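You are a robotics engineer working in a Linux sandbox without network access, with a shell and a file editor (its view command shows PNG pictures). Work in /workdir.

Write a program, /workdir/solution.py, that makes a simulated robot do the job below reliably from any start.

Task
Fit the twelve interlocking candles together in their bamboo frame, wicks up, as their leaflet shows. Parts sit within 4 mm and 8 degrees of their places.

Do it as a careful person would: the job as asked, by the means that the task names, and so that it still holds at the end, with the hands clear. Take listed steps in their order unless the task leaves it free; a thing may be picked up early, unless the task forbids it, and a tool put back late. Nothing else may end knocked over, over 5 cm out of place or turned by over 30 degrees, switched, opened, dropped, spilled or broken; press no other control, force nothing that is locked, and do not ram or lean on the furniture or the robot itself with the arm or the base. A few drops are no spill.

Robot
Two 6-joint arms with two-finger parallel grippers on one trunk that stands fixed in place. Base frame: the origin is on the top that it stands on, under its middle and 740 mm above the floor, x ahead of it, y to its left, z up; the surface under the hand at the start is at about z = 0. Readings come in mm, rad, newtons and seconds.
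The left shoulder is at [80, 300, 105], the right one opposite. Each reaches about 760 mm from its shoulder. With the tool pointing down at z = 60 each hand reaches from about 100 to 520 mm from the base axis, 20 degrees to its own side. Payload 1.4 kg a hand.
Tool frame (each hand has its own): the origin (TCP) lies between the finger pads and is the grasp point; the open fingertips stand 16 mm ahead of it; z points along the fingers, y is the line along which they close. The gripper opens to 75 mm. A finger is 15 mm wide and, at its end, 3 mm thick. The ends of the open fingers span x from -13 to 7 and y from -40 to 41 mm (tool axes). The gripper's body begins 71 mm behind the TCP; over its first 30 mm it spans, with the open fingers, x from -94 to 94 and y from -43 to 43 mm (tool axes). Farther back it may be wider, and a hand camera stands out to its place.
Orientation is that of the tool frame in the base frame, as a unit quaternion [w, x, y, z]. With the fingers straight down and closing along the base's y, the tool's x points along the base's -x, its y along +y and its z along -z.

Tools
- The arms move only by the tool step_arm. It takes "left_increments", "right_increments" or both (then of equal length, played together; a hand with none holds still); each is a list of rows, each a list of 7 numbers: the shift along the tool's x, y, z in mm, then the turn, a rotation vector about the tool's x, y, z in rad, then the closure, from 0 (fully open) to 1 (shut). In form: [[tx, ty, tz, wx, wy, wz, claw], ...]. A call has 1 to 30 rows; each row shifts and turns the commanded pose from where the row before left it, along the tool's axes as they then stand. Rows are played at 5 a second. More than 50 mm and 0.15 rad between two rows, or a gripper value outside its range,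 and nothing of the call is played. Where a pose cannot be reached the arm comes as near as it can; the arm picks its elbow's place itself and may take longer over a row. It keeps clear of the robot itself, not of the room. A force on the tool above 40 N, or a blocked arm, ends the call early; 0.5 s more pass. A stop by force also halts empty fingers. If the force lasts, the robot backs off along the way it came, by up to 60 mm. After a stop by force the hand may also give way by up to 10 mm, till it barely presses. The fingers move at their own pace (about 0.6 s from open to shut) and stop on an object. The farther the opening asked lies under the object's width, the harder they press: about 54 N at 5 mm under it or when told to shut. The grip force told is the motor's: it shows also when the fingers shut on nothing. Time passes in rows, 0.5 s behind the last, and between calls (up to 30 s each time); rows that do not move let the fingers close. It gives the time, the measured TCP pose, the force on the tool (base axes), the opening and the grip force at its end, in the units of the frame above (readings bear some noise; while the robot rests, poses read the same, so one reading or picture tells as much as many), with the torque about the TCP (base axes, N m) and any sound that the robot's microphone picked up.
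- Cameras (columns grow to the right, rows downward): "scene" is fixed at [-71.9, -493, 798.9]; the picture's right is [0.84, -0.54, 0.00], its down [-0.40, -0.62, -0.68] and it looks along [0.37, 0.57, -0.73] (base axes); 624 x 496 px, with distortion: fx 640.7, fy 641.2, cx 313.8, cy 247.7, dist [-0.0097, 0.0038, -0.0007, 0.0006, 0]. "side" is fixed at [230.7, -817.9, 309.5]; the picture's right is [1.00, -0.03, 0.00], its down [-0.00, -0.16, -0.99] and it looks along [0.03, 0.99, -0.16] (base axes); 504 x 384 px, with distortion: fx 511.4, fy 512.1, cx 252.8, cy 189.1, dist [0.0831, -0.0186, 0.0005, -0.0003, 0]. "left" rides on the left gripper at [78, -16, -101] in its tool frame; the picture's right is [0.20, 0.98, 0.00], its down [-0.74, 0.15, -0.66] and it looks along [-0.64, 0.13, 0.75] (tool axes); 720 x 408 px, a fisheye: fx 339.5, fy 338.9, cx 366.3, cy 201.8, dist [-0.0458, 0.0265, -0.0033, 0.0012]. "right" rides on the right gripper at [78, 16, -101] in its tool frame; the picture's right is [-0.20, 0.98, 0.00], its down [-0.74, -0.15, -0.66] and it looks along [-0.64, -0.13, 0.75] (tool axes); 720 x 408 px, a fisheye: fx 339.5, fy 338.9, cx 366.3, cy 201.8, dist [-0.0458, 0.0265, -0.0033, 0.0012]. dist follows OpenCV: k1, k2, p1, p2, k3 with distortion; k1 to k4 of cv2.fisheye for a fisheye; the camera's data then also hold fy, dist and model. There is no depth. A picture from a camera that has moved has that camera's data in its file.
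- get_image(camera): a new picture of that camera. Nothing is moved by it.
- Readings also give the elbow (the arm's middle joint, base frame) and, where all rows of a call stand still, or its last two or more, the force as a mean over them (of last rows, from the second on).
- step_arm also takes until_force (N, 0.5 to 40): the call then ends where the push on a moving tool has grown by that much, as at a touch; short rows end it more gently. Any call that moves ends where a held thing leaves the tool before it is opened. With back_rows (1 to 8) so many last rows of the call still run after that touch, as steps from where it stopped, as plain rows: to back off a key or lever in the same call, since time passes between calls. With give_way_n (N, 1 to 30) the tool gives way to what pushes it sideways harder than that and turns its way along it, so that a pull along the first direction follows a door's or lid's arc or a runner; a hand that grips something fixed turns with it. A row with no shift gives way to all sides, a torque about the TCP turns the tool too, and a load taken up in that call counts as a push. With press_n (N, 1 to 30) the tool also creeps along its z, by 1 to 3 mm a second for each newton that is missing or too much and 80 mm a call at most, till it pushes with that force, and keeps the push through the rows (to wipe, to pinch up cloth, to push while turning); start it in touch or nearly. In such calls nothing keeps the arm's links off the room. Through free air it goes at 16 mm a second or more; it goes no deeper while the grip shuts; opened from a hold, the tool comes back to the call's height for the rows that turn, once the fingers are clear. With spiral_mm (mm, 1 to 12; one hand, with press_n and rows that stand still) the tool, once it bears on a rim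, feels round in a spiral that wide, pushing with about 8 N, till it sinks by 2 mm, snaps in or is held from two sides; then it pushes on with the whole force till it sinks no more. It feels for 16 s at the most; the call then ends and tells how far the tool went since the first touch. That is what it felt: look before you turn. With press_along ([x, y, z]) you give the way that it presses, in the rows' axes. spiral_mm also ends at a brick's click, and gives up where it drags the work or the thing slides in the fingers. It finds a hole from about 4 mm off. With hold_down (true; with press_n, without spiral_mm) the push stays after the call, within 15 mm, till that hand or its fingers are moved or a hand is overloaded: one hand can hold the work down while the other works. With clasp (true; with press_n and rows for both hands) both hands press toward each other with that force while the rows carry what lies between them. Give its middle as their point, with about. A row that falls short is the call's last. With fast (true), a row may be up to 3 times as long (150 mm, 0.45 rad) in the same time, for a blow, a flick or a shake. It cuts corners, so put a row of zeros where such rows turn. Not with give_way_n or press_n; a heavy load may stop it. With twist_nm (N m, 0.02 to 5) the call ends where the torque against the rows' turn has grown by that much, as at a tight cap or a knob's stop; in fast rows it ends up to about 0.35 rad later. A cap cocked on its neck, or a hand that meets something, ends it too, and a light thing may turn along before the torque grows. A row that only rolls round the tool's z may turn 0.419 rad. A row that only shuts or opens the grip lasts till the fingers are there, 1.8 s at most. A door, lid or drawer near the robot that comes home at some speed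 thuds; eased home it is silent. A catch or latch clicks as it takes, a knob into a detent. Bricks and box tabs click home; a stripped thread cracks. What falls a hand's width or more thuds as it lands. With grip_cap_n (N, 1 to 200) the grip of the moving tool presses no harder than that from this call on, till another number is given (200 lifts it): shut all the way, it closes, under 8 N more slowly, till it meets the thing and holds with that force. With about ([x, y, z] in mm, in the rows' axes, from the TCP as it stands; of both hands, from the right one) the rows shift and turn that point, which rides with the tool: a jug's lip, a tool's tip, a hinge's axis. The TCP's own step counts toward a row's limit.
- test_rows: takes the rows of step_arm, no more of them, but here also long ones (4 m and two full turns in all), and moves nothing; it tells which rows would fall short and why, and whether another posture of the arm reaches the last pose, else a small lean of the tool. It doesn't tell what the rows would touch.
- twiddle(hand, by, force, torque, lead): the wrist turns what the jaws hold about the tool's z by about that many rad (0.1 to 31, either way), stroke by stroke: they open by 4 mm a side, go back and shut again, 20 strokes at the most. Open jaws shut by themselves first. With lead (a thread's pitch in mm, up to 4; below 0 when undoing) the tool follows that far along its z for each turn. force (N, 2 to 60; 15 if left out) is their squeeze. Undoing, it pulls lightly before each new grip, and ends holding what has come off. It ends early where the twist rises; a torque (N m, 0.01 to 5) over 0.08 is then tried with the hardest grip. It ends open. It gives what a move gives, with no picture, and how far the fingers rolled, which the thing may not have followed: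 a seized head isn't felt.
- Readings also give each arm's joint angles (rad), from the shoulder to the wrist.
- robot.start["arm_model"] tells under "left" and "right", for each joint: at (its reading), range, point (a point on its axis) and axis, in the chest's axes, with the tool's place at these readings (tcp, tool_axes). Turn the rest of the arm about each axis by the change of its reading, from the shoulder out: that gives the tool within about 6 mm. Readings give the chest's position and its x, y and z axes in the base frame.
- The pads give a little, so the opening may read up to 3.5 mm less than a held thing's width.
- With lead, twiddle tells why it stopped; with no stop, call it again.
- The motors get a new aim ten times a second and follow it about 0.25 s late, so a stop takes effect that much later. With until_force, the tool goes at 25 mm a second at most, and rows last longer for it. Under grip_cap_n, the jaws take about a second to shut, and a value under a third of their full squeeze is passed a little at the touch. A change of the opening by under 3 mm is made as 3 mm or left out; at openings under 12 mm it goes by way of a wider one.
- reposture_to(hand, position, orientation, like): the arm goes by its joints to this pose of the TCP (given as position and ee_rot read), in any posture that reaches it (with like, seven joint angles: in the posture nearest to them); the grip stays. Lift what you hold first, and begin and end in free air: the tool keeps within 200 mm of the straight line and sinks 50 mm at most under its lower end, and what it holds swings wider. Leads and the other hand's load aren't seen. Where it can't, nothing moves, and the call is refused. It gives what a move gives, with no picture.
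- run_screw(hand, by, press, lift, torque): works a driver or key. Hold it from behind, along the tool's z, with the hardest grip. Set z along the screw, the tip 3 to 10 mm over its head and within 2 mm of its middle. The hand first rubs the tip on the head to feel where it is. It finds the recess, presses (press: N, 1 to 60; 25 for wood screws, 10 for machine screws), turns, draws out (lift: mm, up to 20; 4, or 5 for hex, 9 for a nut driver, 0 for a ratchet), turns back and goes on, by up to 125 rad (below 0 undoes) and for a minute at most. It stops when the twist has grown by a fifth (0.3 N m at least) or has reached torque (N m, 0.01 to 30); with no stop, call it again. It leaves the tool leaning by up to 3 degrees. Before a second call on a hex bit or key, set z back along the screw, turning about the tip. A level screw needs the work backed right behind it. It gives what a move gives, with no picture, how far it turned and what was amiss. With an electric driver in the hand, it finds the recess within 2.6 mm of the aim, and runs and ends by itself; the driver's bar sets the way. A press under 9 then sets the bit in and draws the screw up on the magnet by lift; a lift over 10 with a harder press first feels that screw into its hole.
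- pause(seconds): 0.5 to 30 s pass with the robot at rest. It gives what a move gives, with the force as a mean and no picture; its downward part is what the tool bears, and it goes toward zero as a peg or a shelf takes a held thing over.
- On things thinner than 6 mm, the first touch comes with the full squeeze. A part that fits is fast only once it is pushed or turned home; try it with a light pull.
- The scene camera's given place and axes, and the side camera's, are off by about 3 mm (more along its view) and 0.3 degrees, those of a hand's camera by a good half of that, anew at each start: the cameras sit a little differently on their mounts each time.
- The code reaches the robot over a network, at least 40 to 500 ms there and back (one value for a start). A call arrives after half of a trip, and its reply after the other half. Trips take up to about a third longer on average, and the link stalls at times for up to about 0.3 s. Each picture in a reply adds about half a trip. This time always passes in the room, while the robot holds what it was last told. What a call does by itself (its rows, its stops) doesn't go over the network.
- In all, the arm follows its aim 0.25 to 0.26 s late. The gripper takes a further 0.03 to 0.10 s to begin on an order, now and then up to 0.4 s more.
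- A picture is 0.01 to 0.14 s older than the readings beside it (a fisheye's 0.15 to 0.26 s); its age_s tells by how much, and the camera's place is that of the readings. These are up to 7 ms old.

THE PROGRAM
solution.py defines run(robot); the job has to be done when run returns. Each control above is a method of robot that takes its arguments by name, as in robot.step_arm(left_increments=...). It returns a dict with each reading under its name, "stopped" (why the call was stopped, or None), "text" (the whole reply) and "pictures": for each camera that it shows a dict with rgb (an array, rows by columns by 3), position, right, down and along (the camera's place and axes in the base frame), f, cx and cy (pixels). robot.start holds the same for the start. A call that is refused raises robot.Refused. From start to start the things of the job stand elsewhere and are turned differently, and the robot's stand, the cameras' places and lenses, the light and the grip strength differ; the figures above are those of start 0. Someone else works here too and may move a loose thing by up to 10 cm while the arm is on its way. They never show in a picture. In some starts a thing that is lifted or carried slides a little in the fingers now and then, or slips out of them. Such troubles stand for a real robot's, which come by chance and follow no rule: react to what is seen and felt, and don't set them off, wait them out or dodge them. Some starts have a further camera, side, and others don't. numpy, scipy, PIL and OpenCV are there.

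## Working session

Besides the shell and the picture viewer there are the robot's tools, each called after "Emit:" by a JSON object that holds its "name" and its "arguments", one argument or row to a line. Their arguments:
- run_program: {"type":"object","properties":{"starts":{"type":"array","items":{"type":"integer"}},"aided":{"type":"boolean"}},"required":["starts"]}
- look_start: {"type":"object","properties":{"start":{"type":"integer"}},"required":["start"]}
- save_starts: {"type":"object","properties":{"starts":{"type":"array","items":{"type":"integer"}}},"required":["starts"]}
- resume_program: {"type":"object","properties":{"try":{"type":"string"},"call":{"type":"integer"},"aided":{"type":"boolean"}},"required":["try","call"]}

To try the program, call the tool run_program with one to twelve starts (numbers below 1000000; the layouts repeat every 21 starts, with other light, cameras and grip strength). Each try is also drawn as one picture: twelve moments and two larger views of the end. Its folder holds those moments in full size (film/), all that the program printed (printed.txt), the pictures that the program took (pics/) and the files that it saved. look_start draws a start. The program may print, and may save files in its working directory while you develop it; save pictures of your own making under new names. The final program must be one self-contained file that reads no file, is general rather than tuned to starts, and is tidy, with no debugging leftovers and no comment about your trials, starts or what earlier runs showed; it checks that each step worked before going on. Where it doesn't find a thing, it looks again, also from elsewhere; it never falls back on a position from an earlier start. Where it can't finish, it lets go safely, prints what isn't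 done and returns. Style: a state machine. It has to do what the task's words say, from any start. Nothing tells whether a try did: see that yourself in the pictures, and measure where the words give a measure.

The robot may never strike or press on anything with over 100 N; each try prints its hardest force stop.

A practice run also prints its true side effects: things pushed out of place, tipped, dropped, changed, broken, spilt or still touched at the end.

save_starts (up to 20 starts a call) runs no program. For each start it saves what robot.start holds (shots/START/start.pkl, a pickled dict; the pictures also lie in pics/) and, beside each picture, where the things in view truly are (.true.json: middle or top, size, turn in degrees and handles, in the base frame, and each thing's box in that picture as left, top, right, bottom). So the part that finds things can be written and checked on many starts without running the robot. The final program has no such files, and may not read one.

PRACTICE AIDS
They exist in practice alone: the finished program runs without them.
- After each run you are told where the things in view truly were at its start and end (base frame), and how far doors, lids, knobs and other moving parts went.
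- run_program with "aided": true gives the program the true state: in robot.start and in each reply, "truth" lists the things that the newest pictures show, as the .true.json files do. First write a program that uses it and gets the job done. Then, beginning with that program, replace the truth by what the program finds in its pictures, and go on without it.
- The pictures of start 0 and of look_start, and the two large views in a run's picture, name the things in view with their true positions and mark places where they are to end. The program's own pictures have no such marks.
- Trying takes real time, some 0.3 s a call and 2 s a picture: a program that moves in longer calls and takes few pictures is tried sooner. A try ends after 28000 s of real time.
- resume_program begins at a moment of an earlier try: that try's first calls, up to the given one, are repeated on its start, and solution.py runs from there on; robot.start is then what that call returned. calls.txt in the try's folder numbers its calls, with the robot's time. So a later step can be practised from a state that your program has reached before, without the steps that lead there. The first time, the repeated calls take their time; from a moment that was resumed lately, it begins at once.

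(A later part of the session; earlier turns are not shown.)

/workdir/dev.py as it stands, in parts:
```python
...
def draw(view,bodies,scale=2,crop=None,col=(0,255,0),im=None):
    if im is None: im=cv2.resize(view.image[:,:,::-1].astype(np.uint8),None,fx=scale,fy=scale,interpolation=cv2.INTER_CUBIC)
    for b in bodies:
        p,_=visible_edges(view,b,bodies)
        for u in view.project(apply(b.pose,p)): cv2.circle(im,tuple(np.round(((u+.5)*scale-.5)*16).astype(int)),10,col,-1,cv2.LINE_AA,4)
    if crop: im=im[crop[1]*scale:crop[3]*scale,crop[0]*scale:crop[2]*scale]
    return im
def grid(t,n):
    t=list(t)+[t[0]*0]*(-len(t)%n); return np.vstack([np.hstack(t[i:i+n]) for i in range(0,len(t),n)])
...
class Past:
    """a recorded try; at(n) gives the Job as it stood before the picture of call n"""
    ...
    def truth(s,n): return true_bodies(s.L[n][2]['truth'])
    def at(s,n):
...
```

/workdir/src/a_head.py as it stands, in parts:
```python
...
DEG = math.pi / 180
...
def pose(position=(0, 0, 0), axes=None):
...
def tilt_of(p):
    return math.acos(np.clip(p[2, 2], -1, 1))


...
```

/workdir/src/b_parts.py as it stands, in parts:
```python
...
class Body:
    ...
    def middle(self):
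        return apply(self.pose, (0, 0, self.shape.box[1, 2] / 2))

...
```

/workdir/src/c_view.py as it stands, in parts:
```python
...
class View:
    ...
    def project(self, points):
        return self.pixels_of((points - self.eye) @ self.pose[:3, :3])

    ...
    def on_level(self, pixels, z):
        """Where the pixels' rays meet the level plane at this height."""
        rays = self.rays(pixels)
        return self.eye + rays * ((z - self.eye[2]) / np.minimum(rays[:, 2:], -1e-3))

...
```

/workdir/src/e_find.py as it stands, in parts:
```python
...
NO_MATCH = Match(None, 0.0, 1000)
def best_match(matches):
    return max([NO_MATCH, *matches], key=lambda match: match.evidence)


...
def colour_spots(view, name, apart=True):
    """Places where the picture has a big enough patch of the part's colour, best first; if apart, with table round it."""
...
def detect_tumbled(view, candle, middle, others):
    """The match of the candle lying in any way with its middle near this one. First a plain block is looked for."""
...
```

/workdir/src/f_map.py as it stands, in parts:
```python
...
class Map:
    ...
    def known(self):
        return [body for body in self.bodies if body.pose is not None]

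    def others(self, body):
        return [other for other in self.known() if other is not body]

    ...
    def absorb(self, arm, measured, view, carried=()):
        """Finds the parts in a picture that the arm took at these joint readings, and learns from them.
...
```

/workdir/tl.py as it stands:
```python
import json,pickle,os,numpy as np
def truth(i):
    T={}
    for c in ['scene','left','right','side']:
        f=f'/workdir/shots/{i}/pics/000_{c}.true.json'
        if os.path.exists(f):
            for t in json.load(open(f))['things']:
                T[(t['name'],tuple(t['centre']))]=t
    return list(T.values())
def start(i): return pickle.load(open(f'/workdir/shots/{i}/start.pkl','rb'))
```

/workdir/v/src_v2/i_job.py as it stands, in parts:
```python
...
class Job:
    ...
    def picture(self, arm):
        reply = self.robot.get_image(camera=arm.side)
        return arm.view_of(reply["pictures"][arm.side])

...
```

```bash
cd /workdir && cat dev.py rec.py dbg.py; ls *.py; free -m; nproc
```

```text
import glob,pickle,json,sys
for f in sorted(glob.glob('/workdir/src/[a-y]_*.py')): exec(compile(open(f).read(),f,'exec'))
from tl import truth,start
np.set_printoptions(precision=2,suppress=True,linewidth=170)
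SH={n:CandleShape(s) for n,s in CANDLES.items()}; SH['frame']=FrameShape()
def true_bodies(tr):
    out={}
    for t in tr:
        n=t['name'].split()[0]; n='frame' if n=='bamboo' else n
        if n in SH and ('candle' in t['name']):
            P=flat_pose(*t['centre'][:2],t['yaw']*DEG,t['centre'][2]-(13 if n=='frame' else 17))
            out[n]=Body(n,SH[n],P@pose(np.r_[-SH[n].box.mean(0)[:2],0]))
    return out
def draw(view,bodies,scale=2,crop=None,col=(0,255,0),im=None):
    if im is None: im=cv2.resize(view.image[:,:,::-1].astype(np.uint8),None,fx=scale,fy=scale,interpolation=cv2.INTER_CUBIC)
    for b in bodies:
        p,_=visible_edges(view,b,bodies)
        for u in view.project(apply(b.pose,p)): cv2.circle(im,tuple(np.round(((u+.5)*scale-.5)*16).astype(int)),10,col,-1,cv2.LINE_AA,4)
    if crop: im=im[crop[1]*scale:crop[3]*scale,crop[0]*scale:crop[2]*scale]
    return im
def grid(t,n):
    t=list(t)+[t[0]*0]*(-len(t)%n); return np.vstack([np.hstack(t[i:i+n]) for i in range(0,len(t),n)])
def loadpic(f):
    d=json.load(open(f+'.json')); d['rgb']=cv2.imread(f+'.png')[:,:,::-1].copy(); return d
def loadlog(run):
    d=sorted(glob.glob(f'/workdir/runs/{run}*'),key=len)[0]; L=pickle.load(open(d+'/log.pkl','rb'))
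    for n,k,r,t in L:
        for p in r.get('pictures',{}).values(): p['rgb']=cv2.imdecode(p['rgb'],1)
    return L
class Fake:
    def __init__(s,st): s.start=st
def replay(run):
    """yields (arm, picture, tag, reply) for each hand picture, with the arms' readings kept up"""
    L=loadlog(run); s=L[0][2]; AR={c:Arm(Fake(s),c) for c in ('left','right')}
    for c,A in AR.items(): A.calibrate(s['pictures'][c])
    for n,k,r,t in L[1:]:
        for c,A in AR.items():
            if c+'_position' in r: A.read(r)
            if n=='get_image' and c in r['pictures']: yield A,r['pictures'][c],t,r
def against_truth(M,B):
    """rigid planar alignment of the map to the truth; per-body errors"""
    ks=[b for b in M.known() if b.name in B]; P=np.array([b.pose[:2,3] for b in ks]); Q=np.array([B[b.name].pose[:2,3] for b in ks])
    ok=np.linalg.norm(P-Q-np.median(P-Q,0),axis=1)<30
    p=P-P[ok].mean(0); q=Q-Q[ok].mean(0); a=np.arctan2(np.cross(p[ok],q[ok]).sum(),(p[ok]*q[ok]).sum()); R=rotation((0,0,a))[:2,:2]
    E={b.name:(np.linalg.norm(R@pp-qq),wrap((yaw_of(b.pose)+a-yaw_of(B[b.name].pose))*(2 if b.name=='frame' else 1))/DEG/(2 if b.name=='frame' else 1)) for b,pp,qq in zip(ks,p,q)}
    return a/DEG,(Q[ok]-P[ok]).mean(0),E
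def surveyed(i):
    bp,vp,er=pickle.load(open('v/map%d.pkl'%i,'rb')); V=[];AR=[]
    for (A,p,t,r),P in zip(replay('007_start%d'%i),vp):
        v=A.view_of(p); v.pose=P; V.append(v)
        if A not in AR: AR.append(A)
    M=Map(AR)
    for b,P in zip(M.bodies,bp): b.pose=P
    for A,e in zip(AR,er): A.errors=e
    return M,V
def room_picture(R,M):
    im=cv2.applyColorMap(np.clip(R.heights*.8+40*(R.heights>0),0,255).astype(np.uint8),cv2.COLORMAP_JET)[::-1,::-1]; im=cv2.resize(im,None,fx=2,fy=2,interpolation=0)
    for b in M.known():
        P=apply(b.pose,b.shape.points)
        for p in P: im[int((TABLE_XS[-1]-p[0])/2),int((TABLE_YS[-1]-p[1])/2)]=255
    return im
class Past:
    """a recorded try; at(n) gives the Job as it stood before the picture of call n"""
    def __init__(s,run):
        s.dir=sorted(glob.glob(f'/workdir/runs/{run}*'),key=len)[0]; s.L=pickle.load(open(s.dir+'/log.pkl','rb')); s.snaps=pickle.load(open(s.dir+'/snaps.pkl','rb'))
        s.start=s.reply(0); s.Refused=Exception
    def reply(s,n):
        r=dict(s.L[n][2]); r['pictures']={c:dict(p,rgb=cv2.imdecode(p['rgb'],1)) for c,p in r.get('pictures',{}).items()}; return r
    def get_image(s,camera): return s.reply(s.n)
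    def truth(s,n): return true_bodies(s.L[n][2]['truth'])
    def at(s,n):
        s.n=n; d=pickle.loads(pickle.dumps(s.snaps[n]))
        if not hasattr(s,'J'): s.J=Job(s)
        J=s.J; W=J.world
        for b,P,t in zip(W.bodies,d['poses'],d['told']): b.pose=P; b.told_from=t
        W.placed=d['placed']; W.covariance=d['cov']
        for A,v in zip(J.arms,d['arms']): vars(A).update(v)
        J.hold=d['hold']; J.candle=W.candles.get(d['candle']); J.arm=next(A for A in J.arms if A.side==d['arm'])
        return J
    def shown(s,n,scale=2,crop=(160,0,580,330)):
        J=s.at(n); a,k=s.snaps[n].get('args',((),{})); v,seen=J.look(*a,**k); B=J.world.known()
        if J.hold is not None: B=B+[J.candle.at(v.pose@inverse(J.arm.lens)@J.hold)]
        im=draw(v,B,scale,crop).copy(); cv2.putText(im,'%d %s'%(n,s.L[n][3]),(5,20),0,.6,(255,255,255),2); return im

import pickle as _pickle
class Recorder:
    def __init__(s,robot):
        s._r=robot; s.start=robot.start; s.Refused=robot.Refused; s.log=[('start',{},s.pack(robot.start),'')]; s.tag=''; s.snaps={}; s.pics=0
    def pack(s,r):
        r=dict(r)
        if 'pictures' in r: r['pictures']={c:{a:(cv2.imencode('.png',b)[1] if a=='rgb' else b) for a,b in p.items()} for c,p in r['pictures'].items()}
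        return r
    def __getattr__(s,n):
        def f(**k):
            r=getattr(s._r,n)(**k); s.log.append((n,k,s.pack(r),s.tag)); s.pics+=n=='get_image'; return r
        return f
    def save(s):
        _pickle.dump(s.log,open('log.pkl','wb')); _pickle.dump(s.snaps,open('snaps.pkl','wb'))
import time as _time, traceback as _tb, copy as _copy
np.set_printoptions(precision=2,suppress=True,linewidth=200)
_out=open('trace.txt','w')
def _snap(J):
    W=J.world
    return dict(poses=[b.pose for b in W.bodies],told=[b.told_from for b in W.bodies],placed=list(W.placed),cov=W.covariance.copy(),
      arms=[{k:_copy.copy(v) for k,v in vars(A).items() if k not in('robot','linkage') and not callable(v)} for A in J.arms],hold=J.hold,candle=J.candle and J.candle.name,arm=J.arm and J.arm.side)
_ODD=[]
def _instrument(J,robot):
    t0=_time.process_time(); w0=_time.time()
    def P(*a): print('[%d|%d|%.0f]'%(len(robot.log)-1,robot.pics,_time.process_time()-t0),*a,flush=True,file=_out)
    def state(n):
        f=getattr(J,n)
        def g(*a,**k):
            robot.tag=n; s=''
            if n in 'search back_out press regrip put_aside recover abandon'.split(): _ODD.append('%s:%s@%d'%(n,J.candle and J.candle.name,len(robot.log)-1))
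            try: r=f(*a,**k)
            except (Stopped,GiveUp) as e: P(n,'RAISED',repr(e)[:200]); raise
            if n in('choose','put_aside') and J.plan and r and r.__name__ in('approach','carry'): s='%s %s %s %s at %s'%(J.candle.name,J.plan.arm.side,tuple(J.plan.pinch),'IN' if J.plan.spot is None else 'detour to %s'%J.plan.spot[:2,3],None if J.candle.pose is None else J.candle.pose[:2,3].round())
            if n in('grip','insert','recover','carry'): s='width %.1f'%J.arm.width
            if n=='press': s='felt %.1f'%J.felt_heights[J.candle]; _ODD[-1]='p:%s=%.1f'%(J.candle.name[:3],J.felt_heights[J.candle])
            P(n,'->',r and r.__name__,s); return r
        g.__name__=n; setattr(J,n,g)
    src=[n for n in vars(Job) if not n.startswith('_')]
    for n in src[src.index('survey'):]: state(n)
    look=J.look
    def lk(*a,**k):
        robot.snaps[len(robot.log)]=dict(_snap(J),args=(a,k)); h=J.hold; t=J.arm.tool()
        r=look(*a,**k); s=''
        if h is not None:
            d=difference(J.hold,h); s='hold change %s %s'%(d[:3],d[3:]/DEG)
            if np.abs(d[:3]).max()>4 or np.abs(d[3:]).max()>5*DEG: _ODD.append('slide@%d'%(len(robot.log)-1))
            if J.plan.spot is None and J.world.frame.pose is not None:
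                tg=J.world.entry(J.candle); d=difference(J.arm.tool()@J.hold,tg); e=difference(tg,J.world.seat(J.candle)); s+=' off %s %s entry %s'%(d[:3],d[3:]/DEG,np.r_[e[:2],e[5]/DEG])
        d=difference(J.arm.tool(),t)
        P('   look',' '.join(n[:3] for n in r[1]),'shift',d[:3].round(1),s); return r
    J.look=lk
    judge=J.judge
    def jd(v,w):
        d=inverse(J.world.seat(J.candle))@w; P('   judge',J.candle.name,d[:3,3],'tilt %.1f yaw %.1f'%(tilt_of(d)/DEG,yaw_of(d)/DEG)); return judge(v,w)
    J.judge=jd
    for A in J.arms:
        def wrap_(A=A,rise=A.glide,settle=A.settle):
            def rs(t,h,*a,**k):
                r=rise(t,h,*a,**k); P('     glide to %.1f'%h[-1],difference(A.tool(),raised(t,h[-1]))[:3],'F',A.force); return r
            def st(way,*a,**k):
                settle(way,*a,**k)
                if J.planner: P('     settle',len(way),difference(A.tool(),A.tool(way[-1]))[:3])
            A.glide,A.settle=rs,st
        wrap_()
def run(robot):
    robot=Recorder(robot); J=Job(robot); _instrument(J,robot); w0=_time.time()
    try: J.run()
    except Exception: _tb.print_exc(file=_out); print('CRASH',_tb.format_exc().splitlines()[-1])
    finally:
        robot.save(); _out.close(); print('real %.0f placed %d |'%(_time.time()-w0,len(J.world.placed)),' '.join(_ODD)[:400])
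ba.py
cam0.py
dbg.py
dev.py
e1.py
e2.py
e3.py
e4.py
exp_base.py
kin0.py
lk.py
rec.py
solution.py
t1.py
t10.py
t11.py
t12.py
t13.py
t14.py
t15.py
t16.py
t17.py
t18.py
t19.py
t2.py
t20.py
t21.py
t22.py
t23.py
t24.py
t25.py
t26.py
t27.py
t28.py
t29.py
t3.py
t30.py
t31.py
t32.py
t33.py
t34.py
t35.py
t36.py
t37.py
t4.py
t5.py
t6.py
t7.py
t8.py
t9.py
tl.py
               total        used        free      shared  buff/cache   available
Mem:            3984         353        3167          13         690        3631
Swap:              0           0           0
2
```

```bash
cd /workdir && for f in t12.py lk.py t35.py t36.py t37.py t28.py t29.py t15.py tl.py; do echo "## $f"; cat $f; done
```

```text
## t12.py
from dev import *
import time,warnings; warnings.simplefilter('ignore',DeprecationWarning)
for i in map(int,sys.argv[1:]):
    B=true_bodies(truth(i)); M=None; S=[]; t0=time.time()
    for A,p,t,r in replay('007_start%d'%i): S.append((A,A.measured.copy(),A.view_of(p)))
    M=Map([S[0][0],S[-1][0]])
    for ps in range(2):
        out=[]
        for A,q,v in S:
            seen=M.absorb(A,q,v); out.append(len(seen))
            if len(sys.argv)==2: print(A.side,seen,A.play/DEG,round(time.time()-t0,1))
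        a,d,E=against_truth(M,B)
        print(i,out,'missing',[b.name for b in M.bodies if b.pose is None],'gauge',round(a,1),d.round(),'max err',np.abs(list(E.values())).max(0),[n for n,e in E.items() if e[0]>3 or abs(e[1])>3],round(time.time()-t0,1))
    print('   ',[np.r_[A.errors[:6]/DEG,A.errors[6:9],A.errors[9:]/DEG].round(1) for A in M.arms])
    pickle.dump(([b.pose for b in M.bodies],[v.pose for A,q,v in S],[A.errors for A in M.arms]),open('v/map%d.pkl'%i,'wb'))
## lk.py
from dev import *
def load(*fs): return sum((pickle.load(open('v/looks%s.pkl'%f,'rb')) for f in fs),[])
def view_of(d):
    v=View(dict(d['pic'],rgb=cv2.imdecode(d['pic']['rgb'],1))); v.pose=d['lens']; v.mask_gripper(d['width']); v.pose=d['cam']; return v
class NoArm: pass
_M=Map([])
def map_of(d):
    for b in _M.bodies: b.pose=d['poses'][b.name]
    _M.placed=list(d['placed']); return _M
def tr(d,name): return next((x for x in d['truth'] if x['name'].startswith(name)),None)
## t35.py
from lk import *
R=[]
for d in load(sys.argv[1]):
    if d['tag']!='approach' or d['name'] not in d['seen']: continue
    v=view_of(d); M=map_of(d); c=M.candles[d['name']]; oth=M.others(c); t=tr(d,c.name)
    k=round(wrap(t['yaw']*DEG-yaw_of(c.pose))/(math.pi/2))%4; E={}
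    for nm in ORDER:
        b=Body(nm,SH[nm],c.pose); cm=colour_match(v,b)
        if nm!=c.name and cm<.03: continue
        for a in range(4):
            f=search(v,b,(a*90+np.array([-4,0,4]))*DEG,3.0,oth)
            if f:
                F=Fit(v,[f],block_diag(spread(4.0,1.5*DEG,5*DEG,4.0),FIXED),others=oth,reaches=MIDDLING); E[nm,a]=(F.support[nm],F.count[nm],cm)
    s0,n0,cm=E[c.name,k]; ev=lambda e:e[1]*(e[0]-.45)
    own=[e for key,e in E.items() if key[0]==c.name and key[1]!=k]; riv=[(key,e) for key,e in E.items() if key[0]!=c.name]
    rk,re_=max(riv,key=lambda r:ev(r[1])) if riv else (None,(0,100,0))
    R.append((ev(E[c.name,k])-max(map(ev,own)),s0-max(e[0] for e in own),ev(E[c.name,k])-ev(re_),s0-re_[0],s0,cm,shows_whole(v,c,oth),d['run'],d['n'],c.name,rk,round(re_[2],2)))
for col in (0,2,4,5):
    R.sort(key=lambda r:r[col]); print('by',col,len(R))
    for r in R[:5]: print('  ',np.round(r[:6],2),*r[6:])
## t36.py
from lk import *
def wick(v,w):
    pts=apply(w,level_grid(np.arange(-6,6.1,.5),np.arange(-6,6.1,.5),HEIGHT+2)); px=v.project(pts)
    if not v.shows(px[8:17,8:17]).all(): return -1
    g=np.log(sample(v.image,px).mean(-1)+10); dog=cv2.GaussianBlur(g,(0,0),1.0)-cv2.GaussianBlur(g,(0,0),3.0)
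    c=dog[5:20,5:20]; return float(c.max()-c.min())
R=[]; rng=np.random.default_rng(0)
for d in load(sys.argv[1]):
    if d['tag'] not in('check','inspect','search'): continue
    v=view_of(d); M=map_of(d)
    names=ORDER if d['tag']=='inspect' else ORDER[ORDER.index(d['name']):][:2]+ORDER[ORDER.index(d['name'])+4:][:1]
    for nm in names:
        c=M.candles[nm]; t=tr(d,nm); ft=tr(d,'bamboo')
        inside=t and ft and t['centre'][2]>28; ok=bool(inside and t['tilt']<3 and t['centre'][2]<33)
        if not t and nm in M.placed+[d['name']]: continue
        w=M.sighting(v,c); oth=M.others(c)
        if w is None: R.append(dict(run=d['run'],n=d['n'],name=nm,ok=ok,found=False,tag=d['tag'],whole=shows_whole(v,c.at(M.seat(c)),oth))); continue
        f=c.at(w); F=Fit(v,[f],block_diag(spread(.3,.3*DEG),FIXED),others=oth,reaches=(1.5,1.5))
        pts=apply(w,c.shape.swatches); px=v.project(pts); keep=v.shows(px)
        for o in oth: keep&=~o.hides(v.eye,pts)
        R.append(dict(run=d['run'],n=d['n'],name=nm,ok=ok,found=True,tag=d['tag'],s=F.support[nm],cnt=F.count[nm],cm=colour_match(v,f,oth),wick=wick(v,w),z=w[2,3]-14,tint=sample(v.tint,px[keep]),whole=shows_whole(v,f,oth),t=t and t['tilt']))
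pickle.dump(R,open('v/sight%s.pkl'%sys.argv[1],'wb'))
## t37.py
from dev import *
R=pickle.load(open('v/sight1.pkl','rb'))+pickle.load(open('v/sight2.pkl','rb'))
print('pos',sum(r['ok'] for r in R),'missed',[(r['run'][4:],r['n'],r['name'],r['whole']) for r in R if r['ok'] and not r['found'] and r['tag']=='check'], sum(r['ok'] and not r['found'] for r in R))
print('neg',sum(not r['ok'] for r in R))
for r in R:
    if not r['ok'] and r['found']: print('  FP',r['run'],r['n'],r['name'],r['t'],np.round([r['s'],r['cnt'],r['cm'],r['wick'],r['z']],2),r['whole'])
for nm in ORDER:
    Q=[r for r in R if r['ok'] and r['found'] and r['name']==nm]; p=lambda k:np.percentile([r[k] for r in Q if r[k]>=0],[0,5,50]).round(2)
    T=np.array([np.median(r['tint'],0) for r in Q if len(r['tint'])>5]); print(nm,len(Q),'s',p('s'),'cm',p('cm'),'wick',p('wick'),'tint',np.median(T,0),T.std(0),COLOURS[nm])
## t28.py
from dev import *
P=Past(sys.argv[1]); names=sys.argv[2].split(','); a,b=map(int,sys.argv[3:5])
for n in range(a,b+1):
    if P.L[n][0]!='get_image': continue
    s=''
    for nm in names:
        t=[x for x in P.L[n][2]['truth'] if x['name'].startswith(nm)]
        if t: s+=' | %s %s y%d t%d'%(nm[:3],[int(c) for c in t[0]['centre']],t[0]['yaw'],t[0]['tilt'])
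    print(n,P.L[n][3],s)
## t29.py
from dev import *
P=Past(sys.argv[1]); sc=int(sys.argv[2]); ims=[P.shown(int(n),sc) for n in sys.argv[3:]]
cv2.imwrite('v/a.png',grid(ims,min(len(ims),2 if sc>1 else 3)))
## t15.py
from dev import *
import time
def simulate(M,R,label):
    P=Planner(M,R); out=[]; act=None; t0=time.time(); bad=0
    for A in M.arms: A.measured=PARKED[A.side]-A.errors[:6]
    for n in ORDER:
        s=n[:3]+':'; plain=True
        for k in range(5):
            p=P.choose(M.candles[n],act)
            if p is None: s+='NONE'; plain=False; bad+=1; break
            c=p.candle; g=p.grip; A=p.arm
            if act not in (None,A):
                if not P.route(act,PARKED[act.side],50): s+='NOPARK'; bad+=1
                act.measured=PARKED[act.side]-act.errors[:6]
            act=A; m=P.pick_merit(A,c.pose@g,M.others(c)); t1=time.time()
            q=A.solve(raised(c.pose@g,PICK_RISE)); w1=P.route(A,q,50)
            A.measured=q-A.errors[:6]; load=apply(inverse(g),c.shape.points[::8]); c.pose=None
            goal=M.seat(c) if p.spot is None else p.spot
            q=A.solve_leaning(raised(goal@g,ARRIVAL_RISE if p.spot is None else PICK_RISE)); w2=P.route(A,q,35,load); A.measured=q-A.errors[:6]
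            s+='%s%s%d/%d/%d(%d)%s%s '%('' if c.name==n else '['+c.name+']',A.side[0],*p.pinch,m,'' if w1 and w2 else 'NOWAY%d%d'%(w1 is None,w2 is None),'{%d,%d,%.0fs}'%(len(w1 or []),len(w2 or []),time.time()-t1) if time.time()-t1>2 else ''); c.pose=goal
            bad+=not(w1 and w2); plain&=bool(w1 and w2 and p.spot is None and '{' not in s)
            if p.spot is None: break
        else: s+='LOOP'; bad+=1
        c=M.candles[n]; c.pose=M.seat(c); M.placed.append(n)
        if not plain: out.append(s)
    print(label,'BAD' if bad else 'ok',round(time.time()-t0),' '.join(out),flush=True)
if __name__=='__main__':
  for i in map(int,sys.argv[1:]):
    M,V=surveyed(i); R=Room(V,M.known(),M.arms); B=true_bodies(truth(i))
    if abs(wrap(yaw_of(M.frame.pose)-yaw_of(B['frame'].pose)))>1.5: M.frame.pose=M.frame.pose@turn('z',np.pi)
    simulate(M,R,i)
## tl.py
import json,pickle,os,numpy as np
def truth(i):
    T={}
    for c in ['scene','left','right','side']:
        f=f'/workdir/shots/{i}/pics/000_{c}.true.json'
        if os.path.exists(f):
            for t in json.load(open(f))['things']:
                T[(t['name'],tuple(t['centre']))]=t
    return list(T.values())
def start(i): return pickle.load(open(f'/workdir/shots/{i}/start.pkl','rb'))
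```

```bash
cd /workdir && export OMP_NUM_THREADS=1 OPENBLAS_NUM_THREADS=1 && cp -r src v/src_v3 && (python3 t12.py 0 1 2 3 4 5 6 7 8 9 10 > v/s_a.txt 2>&1 & python3 t12.py 11 12 13 14 15 16 17 18 19 20 > v/s_b.txt 2>&1; wait); grep -v '^   ' v/s_a.txt v/s_b.txt | cut -d: -f2- | awk 'NR%2==0'
```

```text
0 [6, 5, 3, 6, 6, 6, 6, 7, 5] missing [] gauge -0.6 [ 1. -1.] max err [1.03 0.56] [] 25.3
1 [6, 6, 8, 10, 8, 5, 4, 4, 2] missing [] gauge -0.2 [-6. -2.] max err [1.5  0.71] [] 30.4
2 [8, 4, 3, 6, 7, 4, 8, 8, 7] missing [] gauge 0.5 [-2.  4.] max err [1.86 0.62] [] 28.3
3 [7, 7, 4, 5, 7, 5, 5, 6, 5] missing [] gauge -0.5 [ 7. -1.] max err [1.07 0.51] [] 32.3
4 [8, 7, 6, 10, 8, 5, 2, 2, 2] missing [] gauge -0.0 [-2. -1.] max err [1.12 0.61] [] 36.7
5 [9, 7, 7, 8, 8, 5, 3, 3, 3] missing [] gauge 0.2 [-3. -1.] max err [1.19 0.96] [] 34.2
6 [8, 7, 4, 4, 8, 4, 7, 7, 6] missing [] gauge -0.4 [ 2. -1.] max err [1.21 0.71] [] 22.9
7 [10, 6, 3, 7, 6, 7, 4, 5, 4] missing [] gauge -0.1 [ 5. -0.] max err [1.09 0.53] [] 28.5
8 [10, 7, 4, 5, 7, 5, 5, 5, 5] missing [] gauge 0.4 [3. 2.] max err [1.41 0.51] [] 25.5
9 [10, 5, 4, 6, 6, 6, 7, 6, 4] missing [] gauge -0.0 [11. -1.] max err [1.26 0.56] [] 28.5
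10 [8, 5, 3, 4, 7, 5, 5, 6, 4] missing [] gauge 0.3 [1. 2.] max err [0.97 0.78] [] 28.8
11 [6, 7, 4, 6, 8, 3, 6, 6, 4] missing [] gauge 0.5 [1. 2.] max err [1.34 0.67] [] 31.9
12 [9, 7, 5, 8, 7, 4, 5, 4, 2] missing [] gauge 0.1 [9. 0.] max err [1.09 0.52] [] 28.9
13 [7, 5, 4, 7, 7, 6, 7, 6, 5] missing [] gauge 0.3 [-0.  5.] max err [1.28 0.56] [] 26.3
14 [8, 6, 5, 7, 6, 5, 4, 5, 4] missing [] gauge 0.6 [1. 1.] max err [1.32 0.67] [] 28.0
15 [9, 7, 5, 7, 9, 4, 3, 2, 1] missing [] gauge 0.5 [4. 3.] max err [1.08 0.51] [] 38.1
16 [8, 8, 4, 8, 7, 5, 5, 6, 6] missing [] gauge 0.8 [-5.  1.] max err [1.76 0.64] [] 28.4
17 [8, 3, 2, 5, 7, 6, 8, 8, 6] missing [] gauge 0.3 [3. 1.] max err [1.38 0.63] [] 28.4
18 [9, 5, 1, 6, 7, 7, 6, 7, 7] missing [] gauge 0.0 [8. 0.] max err [1.05 0.6 ] [] 26.7
19 [10, 4, 3, 7, 8, 7, 6, 7, 5] missing [] gauge 0.1 [-7.  0.] max err [1.13 0.8 ] [] 29.6
20 [10, 4, 4, 7, 7, 8, 5, 5, 5] missing [] gauge -0.2 [-7. -0.] max err [1.61 0.7 ] [] 24.6
```

```bash
cd /workdir && export OMP_NUM_THREADS=1 OPENBLAS_NUM_THREADS=1 && sed -i 's/pts=apply(w,c.shape.swatches)/pts=apply(w,c.shape.swatches[:36])/' t36.py && (python3 t36.py 1 & python3 t36.py 2; wait); python3 t37.py; python3 t28.py 015_start39 blue 190 260; python3 t28.py 015_start22 yellow,white 40 110
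```

```text
pos 846 missed [] 6
neg 488
  FP 015_start32 130 grey 6 [  0.82 177.     0.68   0.42  11.6 ] True
  FP 015_start32 137 grey 8 [  0.67 211.     0.7    0.39  10.52] True
  FP 015_start32 152 grey 4 [  0.75 170.     0.67   0.42  11.61] True
  FP 015_start32 159 grey 7 [  0.66 196.     0.74   0.33  10.75] True
  FP 015_start32 174 grey 4 [  0.77 165.     0.71   0.43  11.28] True
  FP 015_start32 181 grey 10 [  0.73 180.     0.71   0.47   9.25] True
yellow 61 s [0.72 0.77 0.89] cm [0.58 0.77 0.92] wick [0.1  0.14 0.25] tint [-0.3   0.28 -0.91] [0.16 0.02 0.08] (-0.2, 0.27, -0.78)
white 66 s [0.91 0.93 0.97] cm [0.72 0.82 0.94] wick [0.08 0.11 0.26] tint [0.19 0.08 0.04] [0.13 0.01 0.03] (0.22, 0.08, 0.03)
grey 68 s [0.68 0.71 0.81] cm [0.5  0.65 0.86] wick [0.15 0.22 0.36] tint [-0.41 -0.    0.18] [0.15 0.01 0.04] (-0.38, 0.01, 0.15)
purple 63 s [0.71 0.8  0.9 ] cm [0.67 0.81 0.94] wick [0.06 0.13 0.29] tint [-0.18  0.3   0.24] [0.15 0.02 0.03] (-0.15, 0.28, 0.22)
teal 65 s [0.66 0.74 0.88] cm [0.68 0.73 0.89] wick [0.07 0.15 0.31] tint [-0.32 -0.49  0.41] [0.12 0.05 0.05] (-0.25, -0.44, 0.37)
pink 65 s [0.75 0.78 0.88] cm [0.67 0.75 0.93] wick [0.09 0.14 0.25] tint [0.01 0.37 0.  ] [0.13 0.02 0.03] (0.0, 0.36, -0.02)
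green 95 s [0.68 0.71 0.76] cm [0.25 0.35 0.91] wick [0.19 0.29 0.42] tint [-0.52 -0.09 -0.36] [0.15 0.01 0.06] (-0.5, -0.07, -0.33)
orange 65 s [0.79 0.83 0.96] cm [0.32 0.53 0.9 ] wick [0.12 0.16 0.32] tint [-0.35  0.55 -0.73] [0.17 0.04 0.12] (-0.3, 0.53, -0.66)
blue 58 s [0.67 0.74 0.87] cm [0.52 0.56 0.77] wick [0.16 0.25 0.42] tint [-0.48 -0.21  0.66] [0.15 0.04 0.08] (-0.35, -0.16, 0.56)
brown 80 s [0.6  0.66 0.78] cm [0.21 0.26 0.73] wick [0.19 0.3  0.5 ] tint [-0.75  0.37 -0.35] [0.15 0.04 0.09] (-0.64, 0.32, -0.26)
red 71 s [0.72 0.75 0.9 ] cm [0.32 0.42 0.84] wick [0.19 0.29 0.46] tint [-0.58  0.86 -0.39] [0.14 0.12 0.08] (-0.55, 0.75, -0.32)
black 83 s [0.65 0.67 0.8 ] cm [0.21 0.36 0.77] wick [0.18 0.39 0.75] tint [-1.    0.08  0.1 ] [0.19 0.01 0.03] (-0.92, 0.08, 0.08)
193 align  | blu [412, 54, 79] y-175 t5
195 align  | blu [390, 31, 77] y-175 t2
197 set_down  | blu [400, -113, 47] y65 t1
202 approach  | blu [404, -111, 17] y65 t0
211 search  | blu [416, -113, 23] y165 t90
213 search  | blu [416, -113, 23] y165 t90
216 search  | blu [416, -113, 23] y165 t90
218 search  | blu [416, -113, 23] y165 t90
220 search  | blu [416, -113, 23] y165 t90
228 check  | blu [416, -113, 23] y165 t90
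230 check  | blu [416, -113, 23] y165 t90
232 check  | blu [416, -113, 23] y165 t90
234 search  | blu [416, -113, 23] y165 t90
236 search  | blu [416, -113, 23] y165 t90
239 search  | blu [416, -113, 23] y165 t90
241 search  | blu [416, -113, 23] y165 t90
243 search  | blu [416, -113, 23] y165 t90
245 search  | blu [416, -113, 23] y165 t90
248 search  | blu [416, -113, 23] y165 t90
250 search  | blu [416, -113, 23] y165 t90
252 search  | blu [416, -113, 23] y165 t90
255 approach  | blu [416, -113, 23] y165 t90
43 check  | yel [357, 220, 31] y-37 t0 | whi [437, -34, 17] y9 t0
45 approach  | yel [357, 220, 31] y-37 t0 | whi [437, -34, 17] y9 t0
51 align  | yel [357, 220, 31] y-37 t0 | whi [391, 203, 83] y-37 t0
53 align  | yel [357, 220, 31] y-37 t0 | whi [389, 202, 70] y-37 t10
63 check  | yel [343, 227, 41] y-38 t31 | whi [386, 201, 40] y-36 t33
65 check  | yel [343, 227, 41] y-38 t31 | whi [386, 201, 40] y-36 t33
67 check  | yel [343, 227, 41] y-38 t31 | whi [386, 201, 40] y-36 t33
69 search  | yel [343, 227, 41] y-38 t31 | whi [386, 201, 40] y-36 t33
71 search  | yel [343, 227, 41] y-38 t31 | whi [386, 201, 40] y-36 t33
74 search  | yel [343, 227, 41] y-38 t31 | whi [386, 201, 40] y-36 t33
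76 search  | yel [343, 227, 41] y-38 t31 | whi [386, 201, 40] y-36 t33
78 search  | yel [343, 227, 41] y-38 t31 | whi [386, 201, 40] y-36 t33
80 search  | yel [343, 227, 41] y-38 t31 | whi [386, 201, 40] y-36 t33
83 search  | yel [343, 227, 41] y-38 t31 | whi [386, 201, 40] y-36 t33
86 search  | yel [343, 227, 41] y-38 t31 | whi [386, 201, 40] y-36 t33
88 search  | yel [343, 227, 41] y-38 t31 | whi [386, 201, 40] y-36 t33
90 search  | yel [343, 227, 41] y-38 t31 | whi [386, 201, 40] y-36 t33
97 check  | yel [343, 227, 40] y-39 t33 | whi [386, 202, 31] y-34 t0
99 approach  | yel [343, 227, 40] y-39 t33 | whi [386, 202, 31] y-34 t0
105 align  | yel [343, 227, 40] y-39 t33 | whi [386, 202, 31] y-34 t0
107 align  | yel [343, 227, 40] y-39 t33 | whi [386, 202, 31] y-34 t0
```

```bash
cd /workdir && export OMP_NUM_THREADS=1 OPENBLAS_NUM_THREADS=1 && cat > t38.py <<'EOF'
from dev import *
import time
P=Past(sys.argv[1]); nm=sys.argv[2]; ims=[]
for n in map(int,sys.argv[3:]):
    J=P.at(n); W=J.world; c=W.candles[nm]; J.hold=None
    v=J.picture(J.arm); c.pose=None; c.tumbled=True
    if nm in W.placed: W.placed.remove(nm)
    W.absorb(J.arm,J.arm.measured,v); t=[x for x in P.L[n][2]['truth'] if x['name'].startswith(nm)]
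    print(n,t and (t[0]['centre'],t[0]['yaw'],t[0]['tilt'],t[0].get('size')))
    best=NO_MATCH
    for s in colour_spots(v,nm,apart=False):
        t0=time.time(); m=detect_tumbled(v,c,v.on_level(v.project(s),25)[0],W.others(c))
        print('   spot',s,'->',m.body and (m.body.middle(),tilt_of(m.body.pose)/DEG,m.body.pose[:3,2],m.body.pose[:3,0]),m.support,m.count,'%.1fs'%(time.time()-t0))
        best=best_match([best,m])
    if best.body:
        u=v.project(best.body.middle()).astype(int); x0=int(np.clip(u[0]-70,0,580)); y0=int(np.clip(u[1]-70,0,268))
        im=draw(v,[best.body],3,(x0,y0,x0+140,y0+140)).copy(); cv2.putText(im,str(n),(5,20),0,.6,(255,255,255),2); ims.append(im)
cv2.imwrite('v/a.png',grid(ims,min(4,len(ims))))
EOF
python3 t38.py 015_start39 blue 211 213 216 218 220 228 234 236 255
```

```text
211 ([416.0, -113.0, 23.0], 165.0, 90, [46.0, 46.0, 34.0])
   spot [ 400.  -148.    33.6] -> (array([ 404.38, -141.53,   15.81]), 89.52487745768663, array([-0.72, -0.69,  0.01]), array([0.  , 0.01, 1.  ])) 0.792445182800293 225 1.7s
213 ([416.0, -113.0, 23.0], 165.0, 90, [46.0, 46.0, 34.0])
   spot [ 404.  -144.    33.6] -> (array([ 400.67, -139.21,   18.58]), 91.65157135774398, array([ 0.73,  0.69, -0.03]), array([ 0.52, -0.53,  0.67])) 0.6214129328727722 181 1.8s
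216 ([416.0, -113.0, 23.0], 165.0, 90, [46.0, 46.0, 34.0])
   spot [ 400.  -140.    33.6] -> (array([ 407.4 , -142.01,   25.03]), 131.32211243438755, array([-0.53,  0.54, -0.66]), array([0.66, 0.75, 0.08])) 0.6499132513999939 190 1.8s
218 ([416.0, -113.0, 23.0], 165.0, 90, [46.0, 46.0, 34.0])
   spot [ 396.  -152.    33.6] -> (array([ 404.26, -140.56,   16.63]), 89.51895368488314, array([-0.72, -0.7 ,  0.01]), array([0.01, 0.01, 1.  ])) 0.7311416268348694 229 1.7s
220 ([416.0, -113.0, 23.0], 165.0, 90, [46.0, 46.0, 34.0])
   spot [ 400.  -156.    33.6] -> (array([ 403.49, -140.83,   17.71]), 89.50245010826337, array([-0.72, -0.69,  0.01]), array([0.  , 0.01, 1.  ])) 0.795026957988739 221 1.4s
228 ([416.0, -113.0, 23.0], 165.0, 90, [46.0, 46.0, 34.0])
   spot [ 396.  -132.    33.6] -> (array([ 400.7 , -127.48,   23.44]), 36.45200892376445, array([ 0.03, -0.59,  0.8 ]), array([-0.28, -0.78, -0.56])) 0.735176682472229 212 1.7s
234 ([416.0, -113.0, 23.0], 165.0, 90, [46.0, 46.0, 34.0])
   spot [540.   -4.   33.6] -> None 0.0 1000 1.4s
236 ([416.0, -113.0, 23.0], 165.0, 90, [46.0, 46.0, 34.0])
   spot [544.   -8.   33.6] -> (array([555.01,  -8.8 ,  21.91]), 134.79088571400774, array([-0.71,  0.02, -0.7 ]), array([ 0.65, -0.37, -0.66])) 0.8631275296211243 163 1.3s
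255 ([416.0, -113.0, 23.0], 165.0, 90, [46.0, 46.0, 34.0])
   spot [ 396.  -136.    33.6] -> None 0.0 1000 1.7s
```

View /workdir/v/a.png

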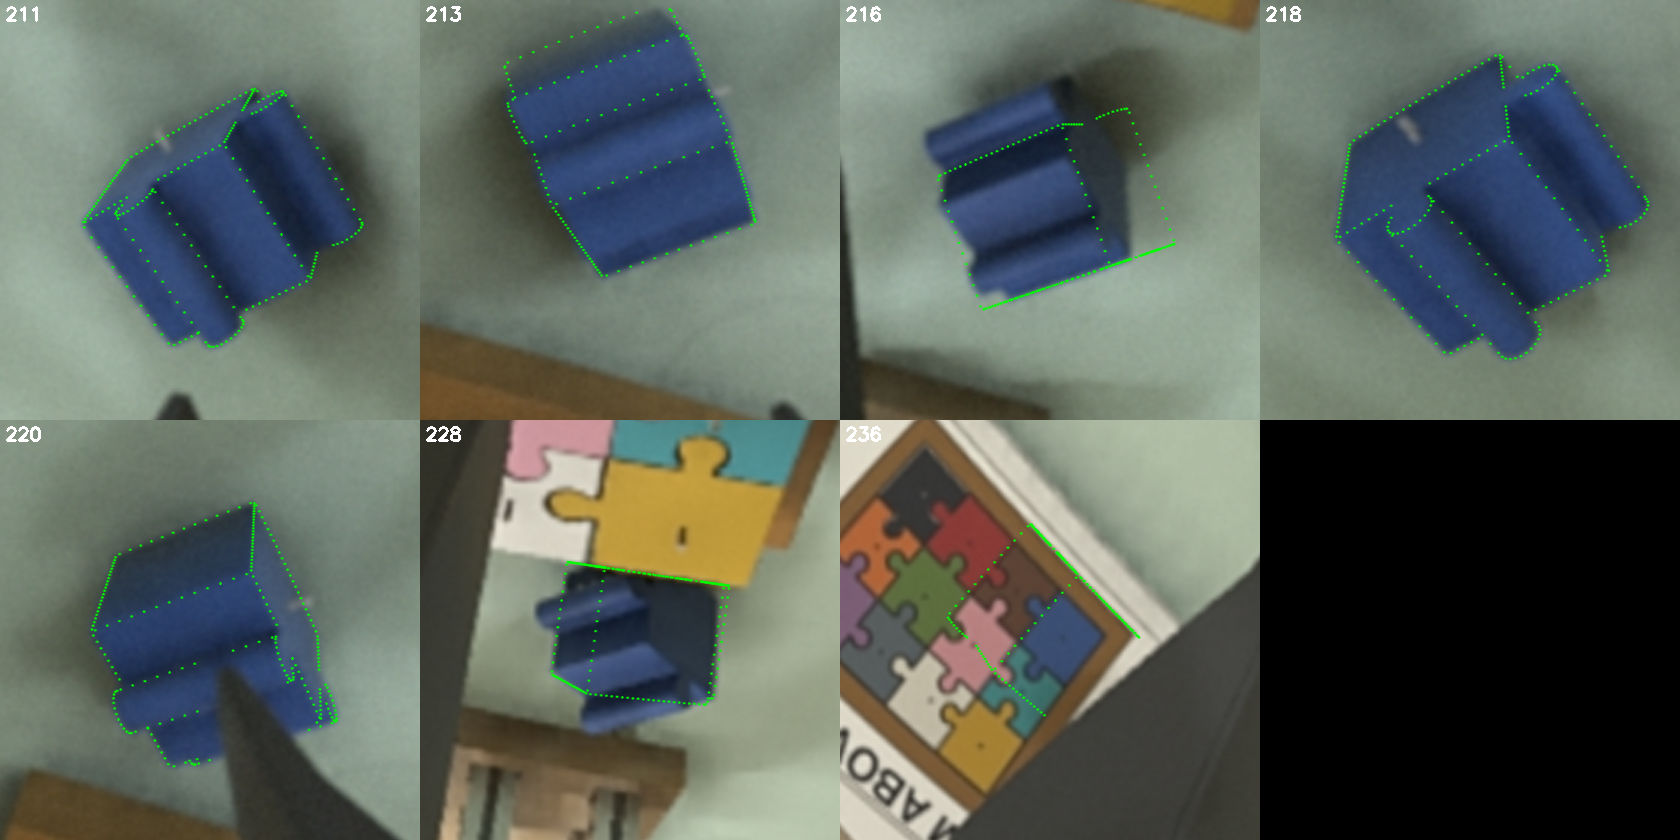

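```bash
cd /workdir && sed -n '/^\[19[0-9]|/,/^\[222|/p' runs/015_start39/trace.txt | cut -c1-220 | head -60; export OMP_NUM_THREADS=1; cat > t39.py <<'EOF'
from dev import *
P=Past('015_start39')
for n in (45,100,150,193,197,202,211):
    n=min(P.snaps,key=lambda k:abs(k-n)); J=P.at(n); B=P.truth(n)
    print(n,[(b.name[:3],(b.pose[:2,3]-B[b.name].pose[:2,3]).round()) for b in J.world.known() if b.name in B])
EOF
python3 t39.py
```

```text
[191|47|77]      glide to 28.0 [1.64 0.05 0.69] F [-2.8 -1.3 -1.9]
[191|47|77] grip -> carry width 33.9
[192|47|77]      settle 12 [15.02 12.38  3.08]
[192|47|77] carry -> align width 33.9
[193|48|77]    look blu red fra shift [-0.6  1.4 -2. ] hold change [ 0.66  0.07 -0.67] [ 0.27 -0.65  0.64] off [16.63 14.84 47.41] [ 3.77 -3.34 -0.22] entry [ 0.5  -1.28 -1.  ]
[193|48|77] align -> carry 
[194|48|77]      settle 4 [-8.76 -7.38 -3.36]
[194|48|77] carry -> align width 33.9
[195|49|77]    look blu tea pin gre ora bro red fra shift [ 0.1 -0.6  1.1] hold change [ 0.45  0.22 -0.82] [0.04 0.06 0.04] off [-9.94 -8.84 45.25] [-0.88  0.97 -0.39] entry [ 0.73 -1.3  -1.  ]
[195|49|77] align -> put_aside 
[195|49|78] put_aside -> carry blue right (1, 16, 0) detour to [ 390. -140.] at None
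[196|49|78]      settle 15 [-4.08 -3.48  1.84]
[196|49|78] carry -> set_down width 33.9
[197|50|78]    look blu yel fra shift [-0.3  1.8  0.8] hold change [-0.52 -0.2   0.97] [-0.31 -0.01 -0.24]
[198|50|78]      glide to -0.1 [-0.23 -0.51  0.33] F [1.9 0.8 6. ]
[200|50|78]      glide to 28.0 [ 0.16 -0.09 -2.57] F [-0.3  0.  -1. ]
[200|50|78] set_down -> choose 
[200|50|78] choose -> approach blue right (1, 24, 0) IN at [ 390. -141.]
[201|50|78]      settle 4 [-0.85 -0.71  0.09]
[202|51|79]    look yel blu shift [ 0.3 -1.   0. ] 
[203|51|79]      settle 1 [0.71 0.14 0.33]
[203|51|79] approach -> grip 
[204|51|79]      glide to 0.0 [-0.23 -0.88  0.16] F [-0.2 -1.   1.4]
[206|51|79]      glide to 28.0 [ 0.26 -0.64 -1.03] F [-2.  -0.9 -0.5]
[206|51|79] grip -> carry width 33.9
[207|51|79] carry RAISED Stopped('stopped in row 10 (right hand): the held thing left the tool; the commanded pose is now the measured one')
[209|51|79]      glide to 0.0 [-0.43 -0.58 -1.69] F [ 1.7 -0.3  0.3]
[209|51|79] recover -> choose width 0.0
[209|51|79] choose -> search 
[210|51|79]      settle 4 [ 0.13  0.04 -2.46]
[211|52|80]    look yel whi gre pur pin gre ora bro red fra shift [ 1.3 -0.3 -0.2] 
[212|52|80]      settle 7 [0.32 0.45 0.2 ]
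[213|53|80]    look yel whi gre tea pin gre bla fra shift [-0.7 -0.8  0.9] 
[215|53|80]      settle 9 [ 0.04 -0.98  0.8 ]
[216|54|81]    look yel whi gre pur tea pin gre fra shift [ 0.7 -0.1 -0.8] 
[217|54|81]      settle 8 [-0.72  0.26 -0.92]
[218|55|82]    look yel whi gre tea pin gre bro red fra shift [-0.9  0.7 -0.5] 
[219|55|82]      settle 7 [ 0.78  0.04 -0.15]
[220|56|82]    look yel whi tea pin bro bla fra shift [-1.5  0.1  1.1] 
[220|56|82]    judge blue [ 0.4  -0.15  6.79] tilt 0.5 yaw 3.0
[221|56|82]      settle 13 [-1.5   0.6   0.29]
[221|56|82] search -> press 
[222|56|82]      settle 12 [-3.13 -0.47 -0.85]
46 [('yel', array([ -9., -22.])), ('whi', array([-15.,   3.])), ('gre', array([ 6., -2.])), ('pur', array([-4., -2.])), ('tea', array([-19., -21.])), ('pin', array([  4., -10.])), ('gre', array([ 16., -27.])), ('ora', array([-19., -11.])), ('blu', array([-18., -30.])), ('bro', array([  4., -25.])), ('red', array([ 11., -19.])), ('bla', array([-10.,  -4.])), ('fra', array([ -7., -18.]))]
99 [('yel', array([ -9., -23.])), ('whi', array([-10., -21.])), ('gre', array([-10., -17.])), ('pur', array([-11., -15.])), ('tea', array([-19., -21.])), ('pin', array([  3., -11.])), ('gre', array([ 15., -26.])), ('ora', array([-19., -11.])), ('blu', array([-19., -29.])), ('bro', array([  4., -24.])), ('red', array([ 10., -19.])), ('bla', array([-10.,  -4.])), ('fra', array([ -7., -19.]))]
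151 [('yel', array([ -9., -22.])), ('whi', array([-11., -20.])), ('gre', array([-10., -17.])), ('pur', array([-11., -15.])), ('tea', array([ -7., -22.])), ('pin', array([ -8., -20.])), ('ora', array([-19., -11.])), ('blu', array([-20., -28.])), ('bro', array([  3., -24.])), ('red', array([ 10., -18.])), ('bla', array([-10.,  -4.])), ('fra', array([ -7., -19.]))]
193 [('yel', array([-10., -24.])), ('whi', array([-10., -21.])), ('gre', array([-10., -18.])), ('pur', array([-10., -16.])), ('tea', array([ -8., -24.])), ('pin', array([ -8., -21.])), ('gre', array([ -7., -19.])), ('ora', array([ -8., -15.])), ('bro', array([  4., -26.])), ('red', array([ 11., -20.])), ('bla', array([-10.,  -5.])), ('fra', array([ -7., -19.]))]
197 [('yel', array([-10., -24.])), ('whi', array([-10., -21.])), ('gre', array([ -9., -18.])), ('pur', array([-10., -16.])), ('tea', array([ -8., -24.])), ('pin', array([ -7., -21.])), ('gre', array([ -7., -18.])), ('ora', array([ -8., -15.])), ('bro', array([  4., -26.])), ('red', array([ 11., -20.])), ('bla', array([-10.,  -5.])), ('fra', array([ -7., -19.]))]
202 [('yel', array([-10., -24.])), ('whi', array([-10., -21.])), ('gre', array([ -9., -18.])), ('pur', array([-10., -16.])), ('tea', array([ -8., -24.])), ('pin', array([ -7., -21.])), ('gre', array([ -7., -18.])), ('ora', array([ -8., -15.])), ('blu', array([-16., -23.])), ('bro', array([  4., -25.])), ('red', array([ 11., -20.])), ('bla', array([-10.,  -5.])), ('fra', array([ -7., -19.]))]
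211 [('yel', array([ -9., -24.])), ('whi', array([ -9., -21.])), ('gre', array([ -9., -19.])), ('pur', array([ -9., -16.])), ('tea', array([ -7., -24.])), ('pin', array([ -7., -22.])), ('gre', array([ -6., -19.])), ('ora', array([ -7., -15.])), ('bro', array([  4., -26.])), ('red', array([ 12., -20.])), ('bla', array([-9., -5.])), ('fra', array([ -6., -20.]))]
```

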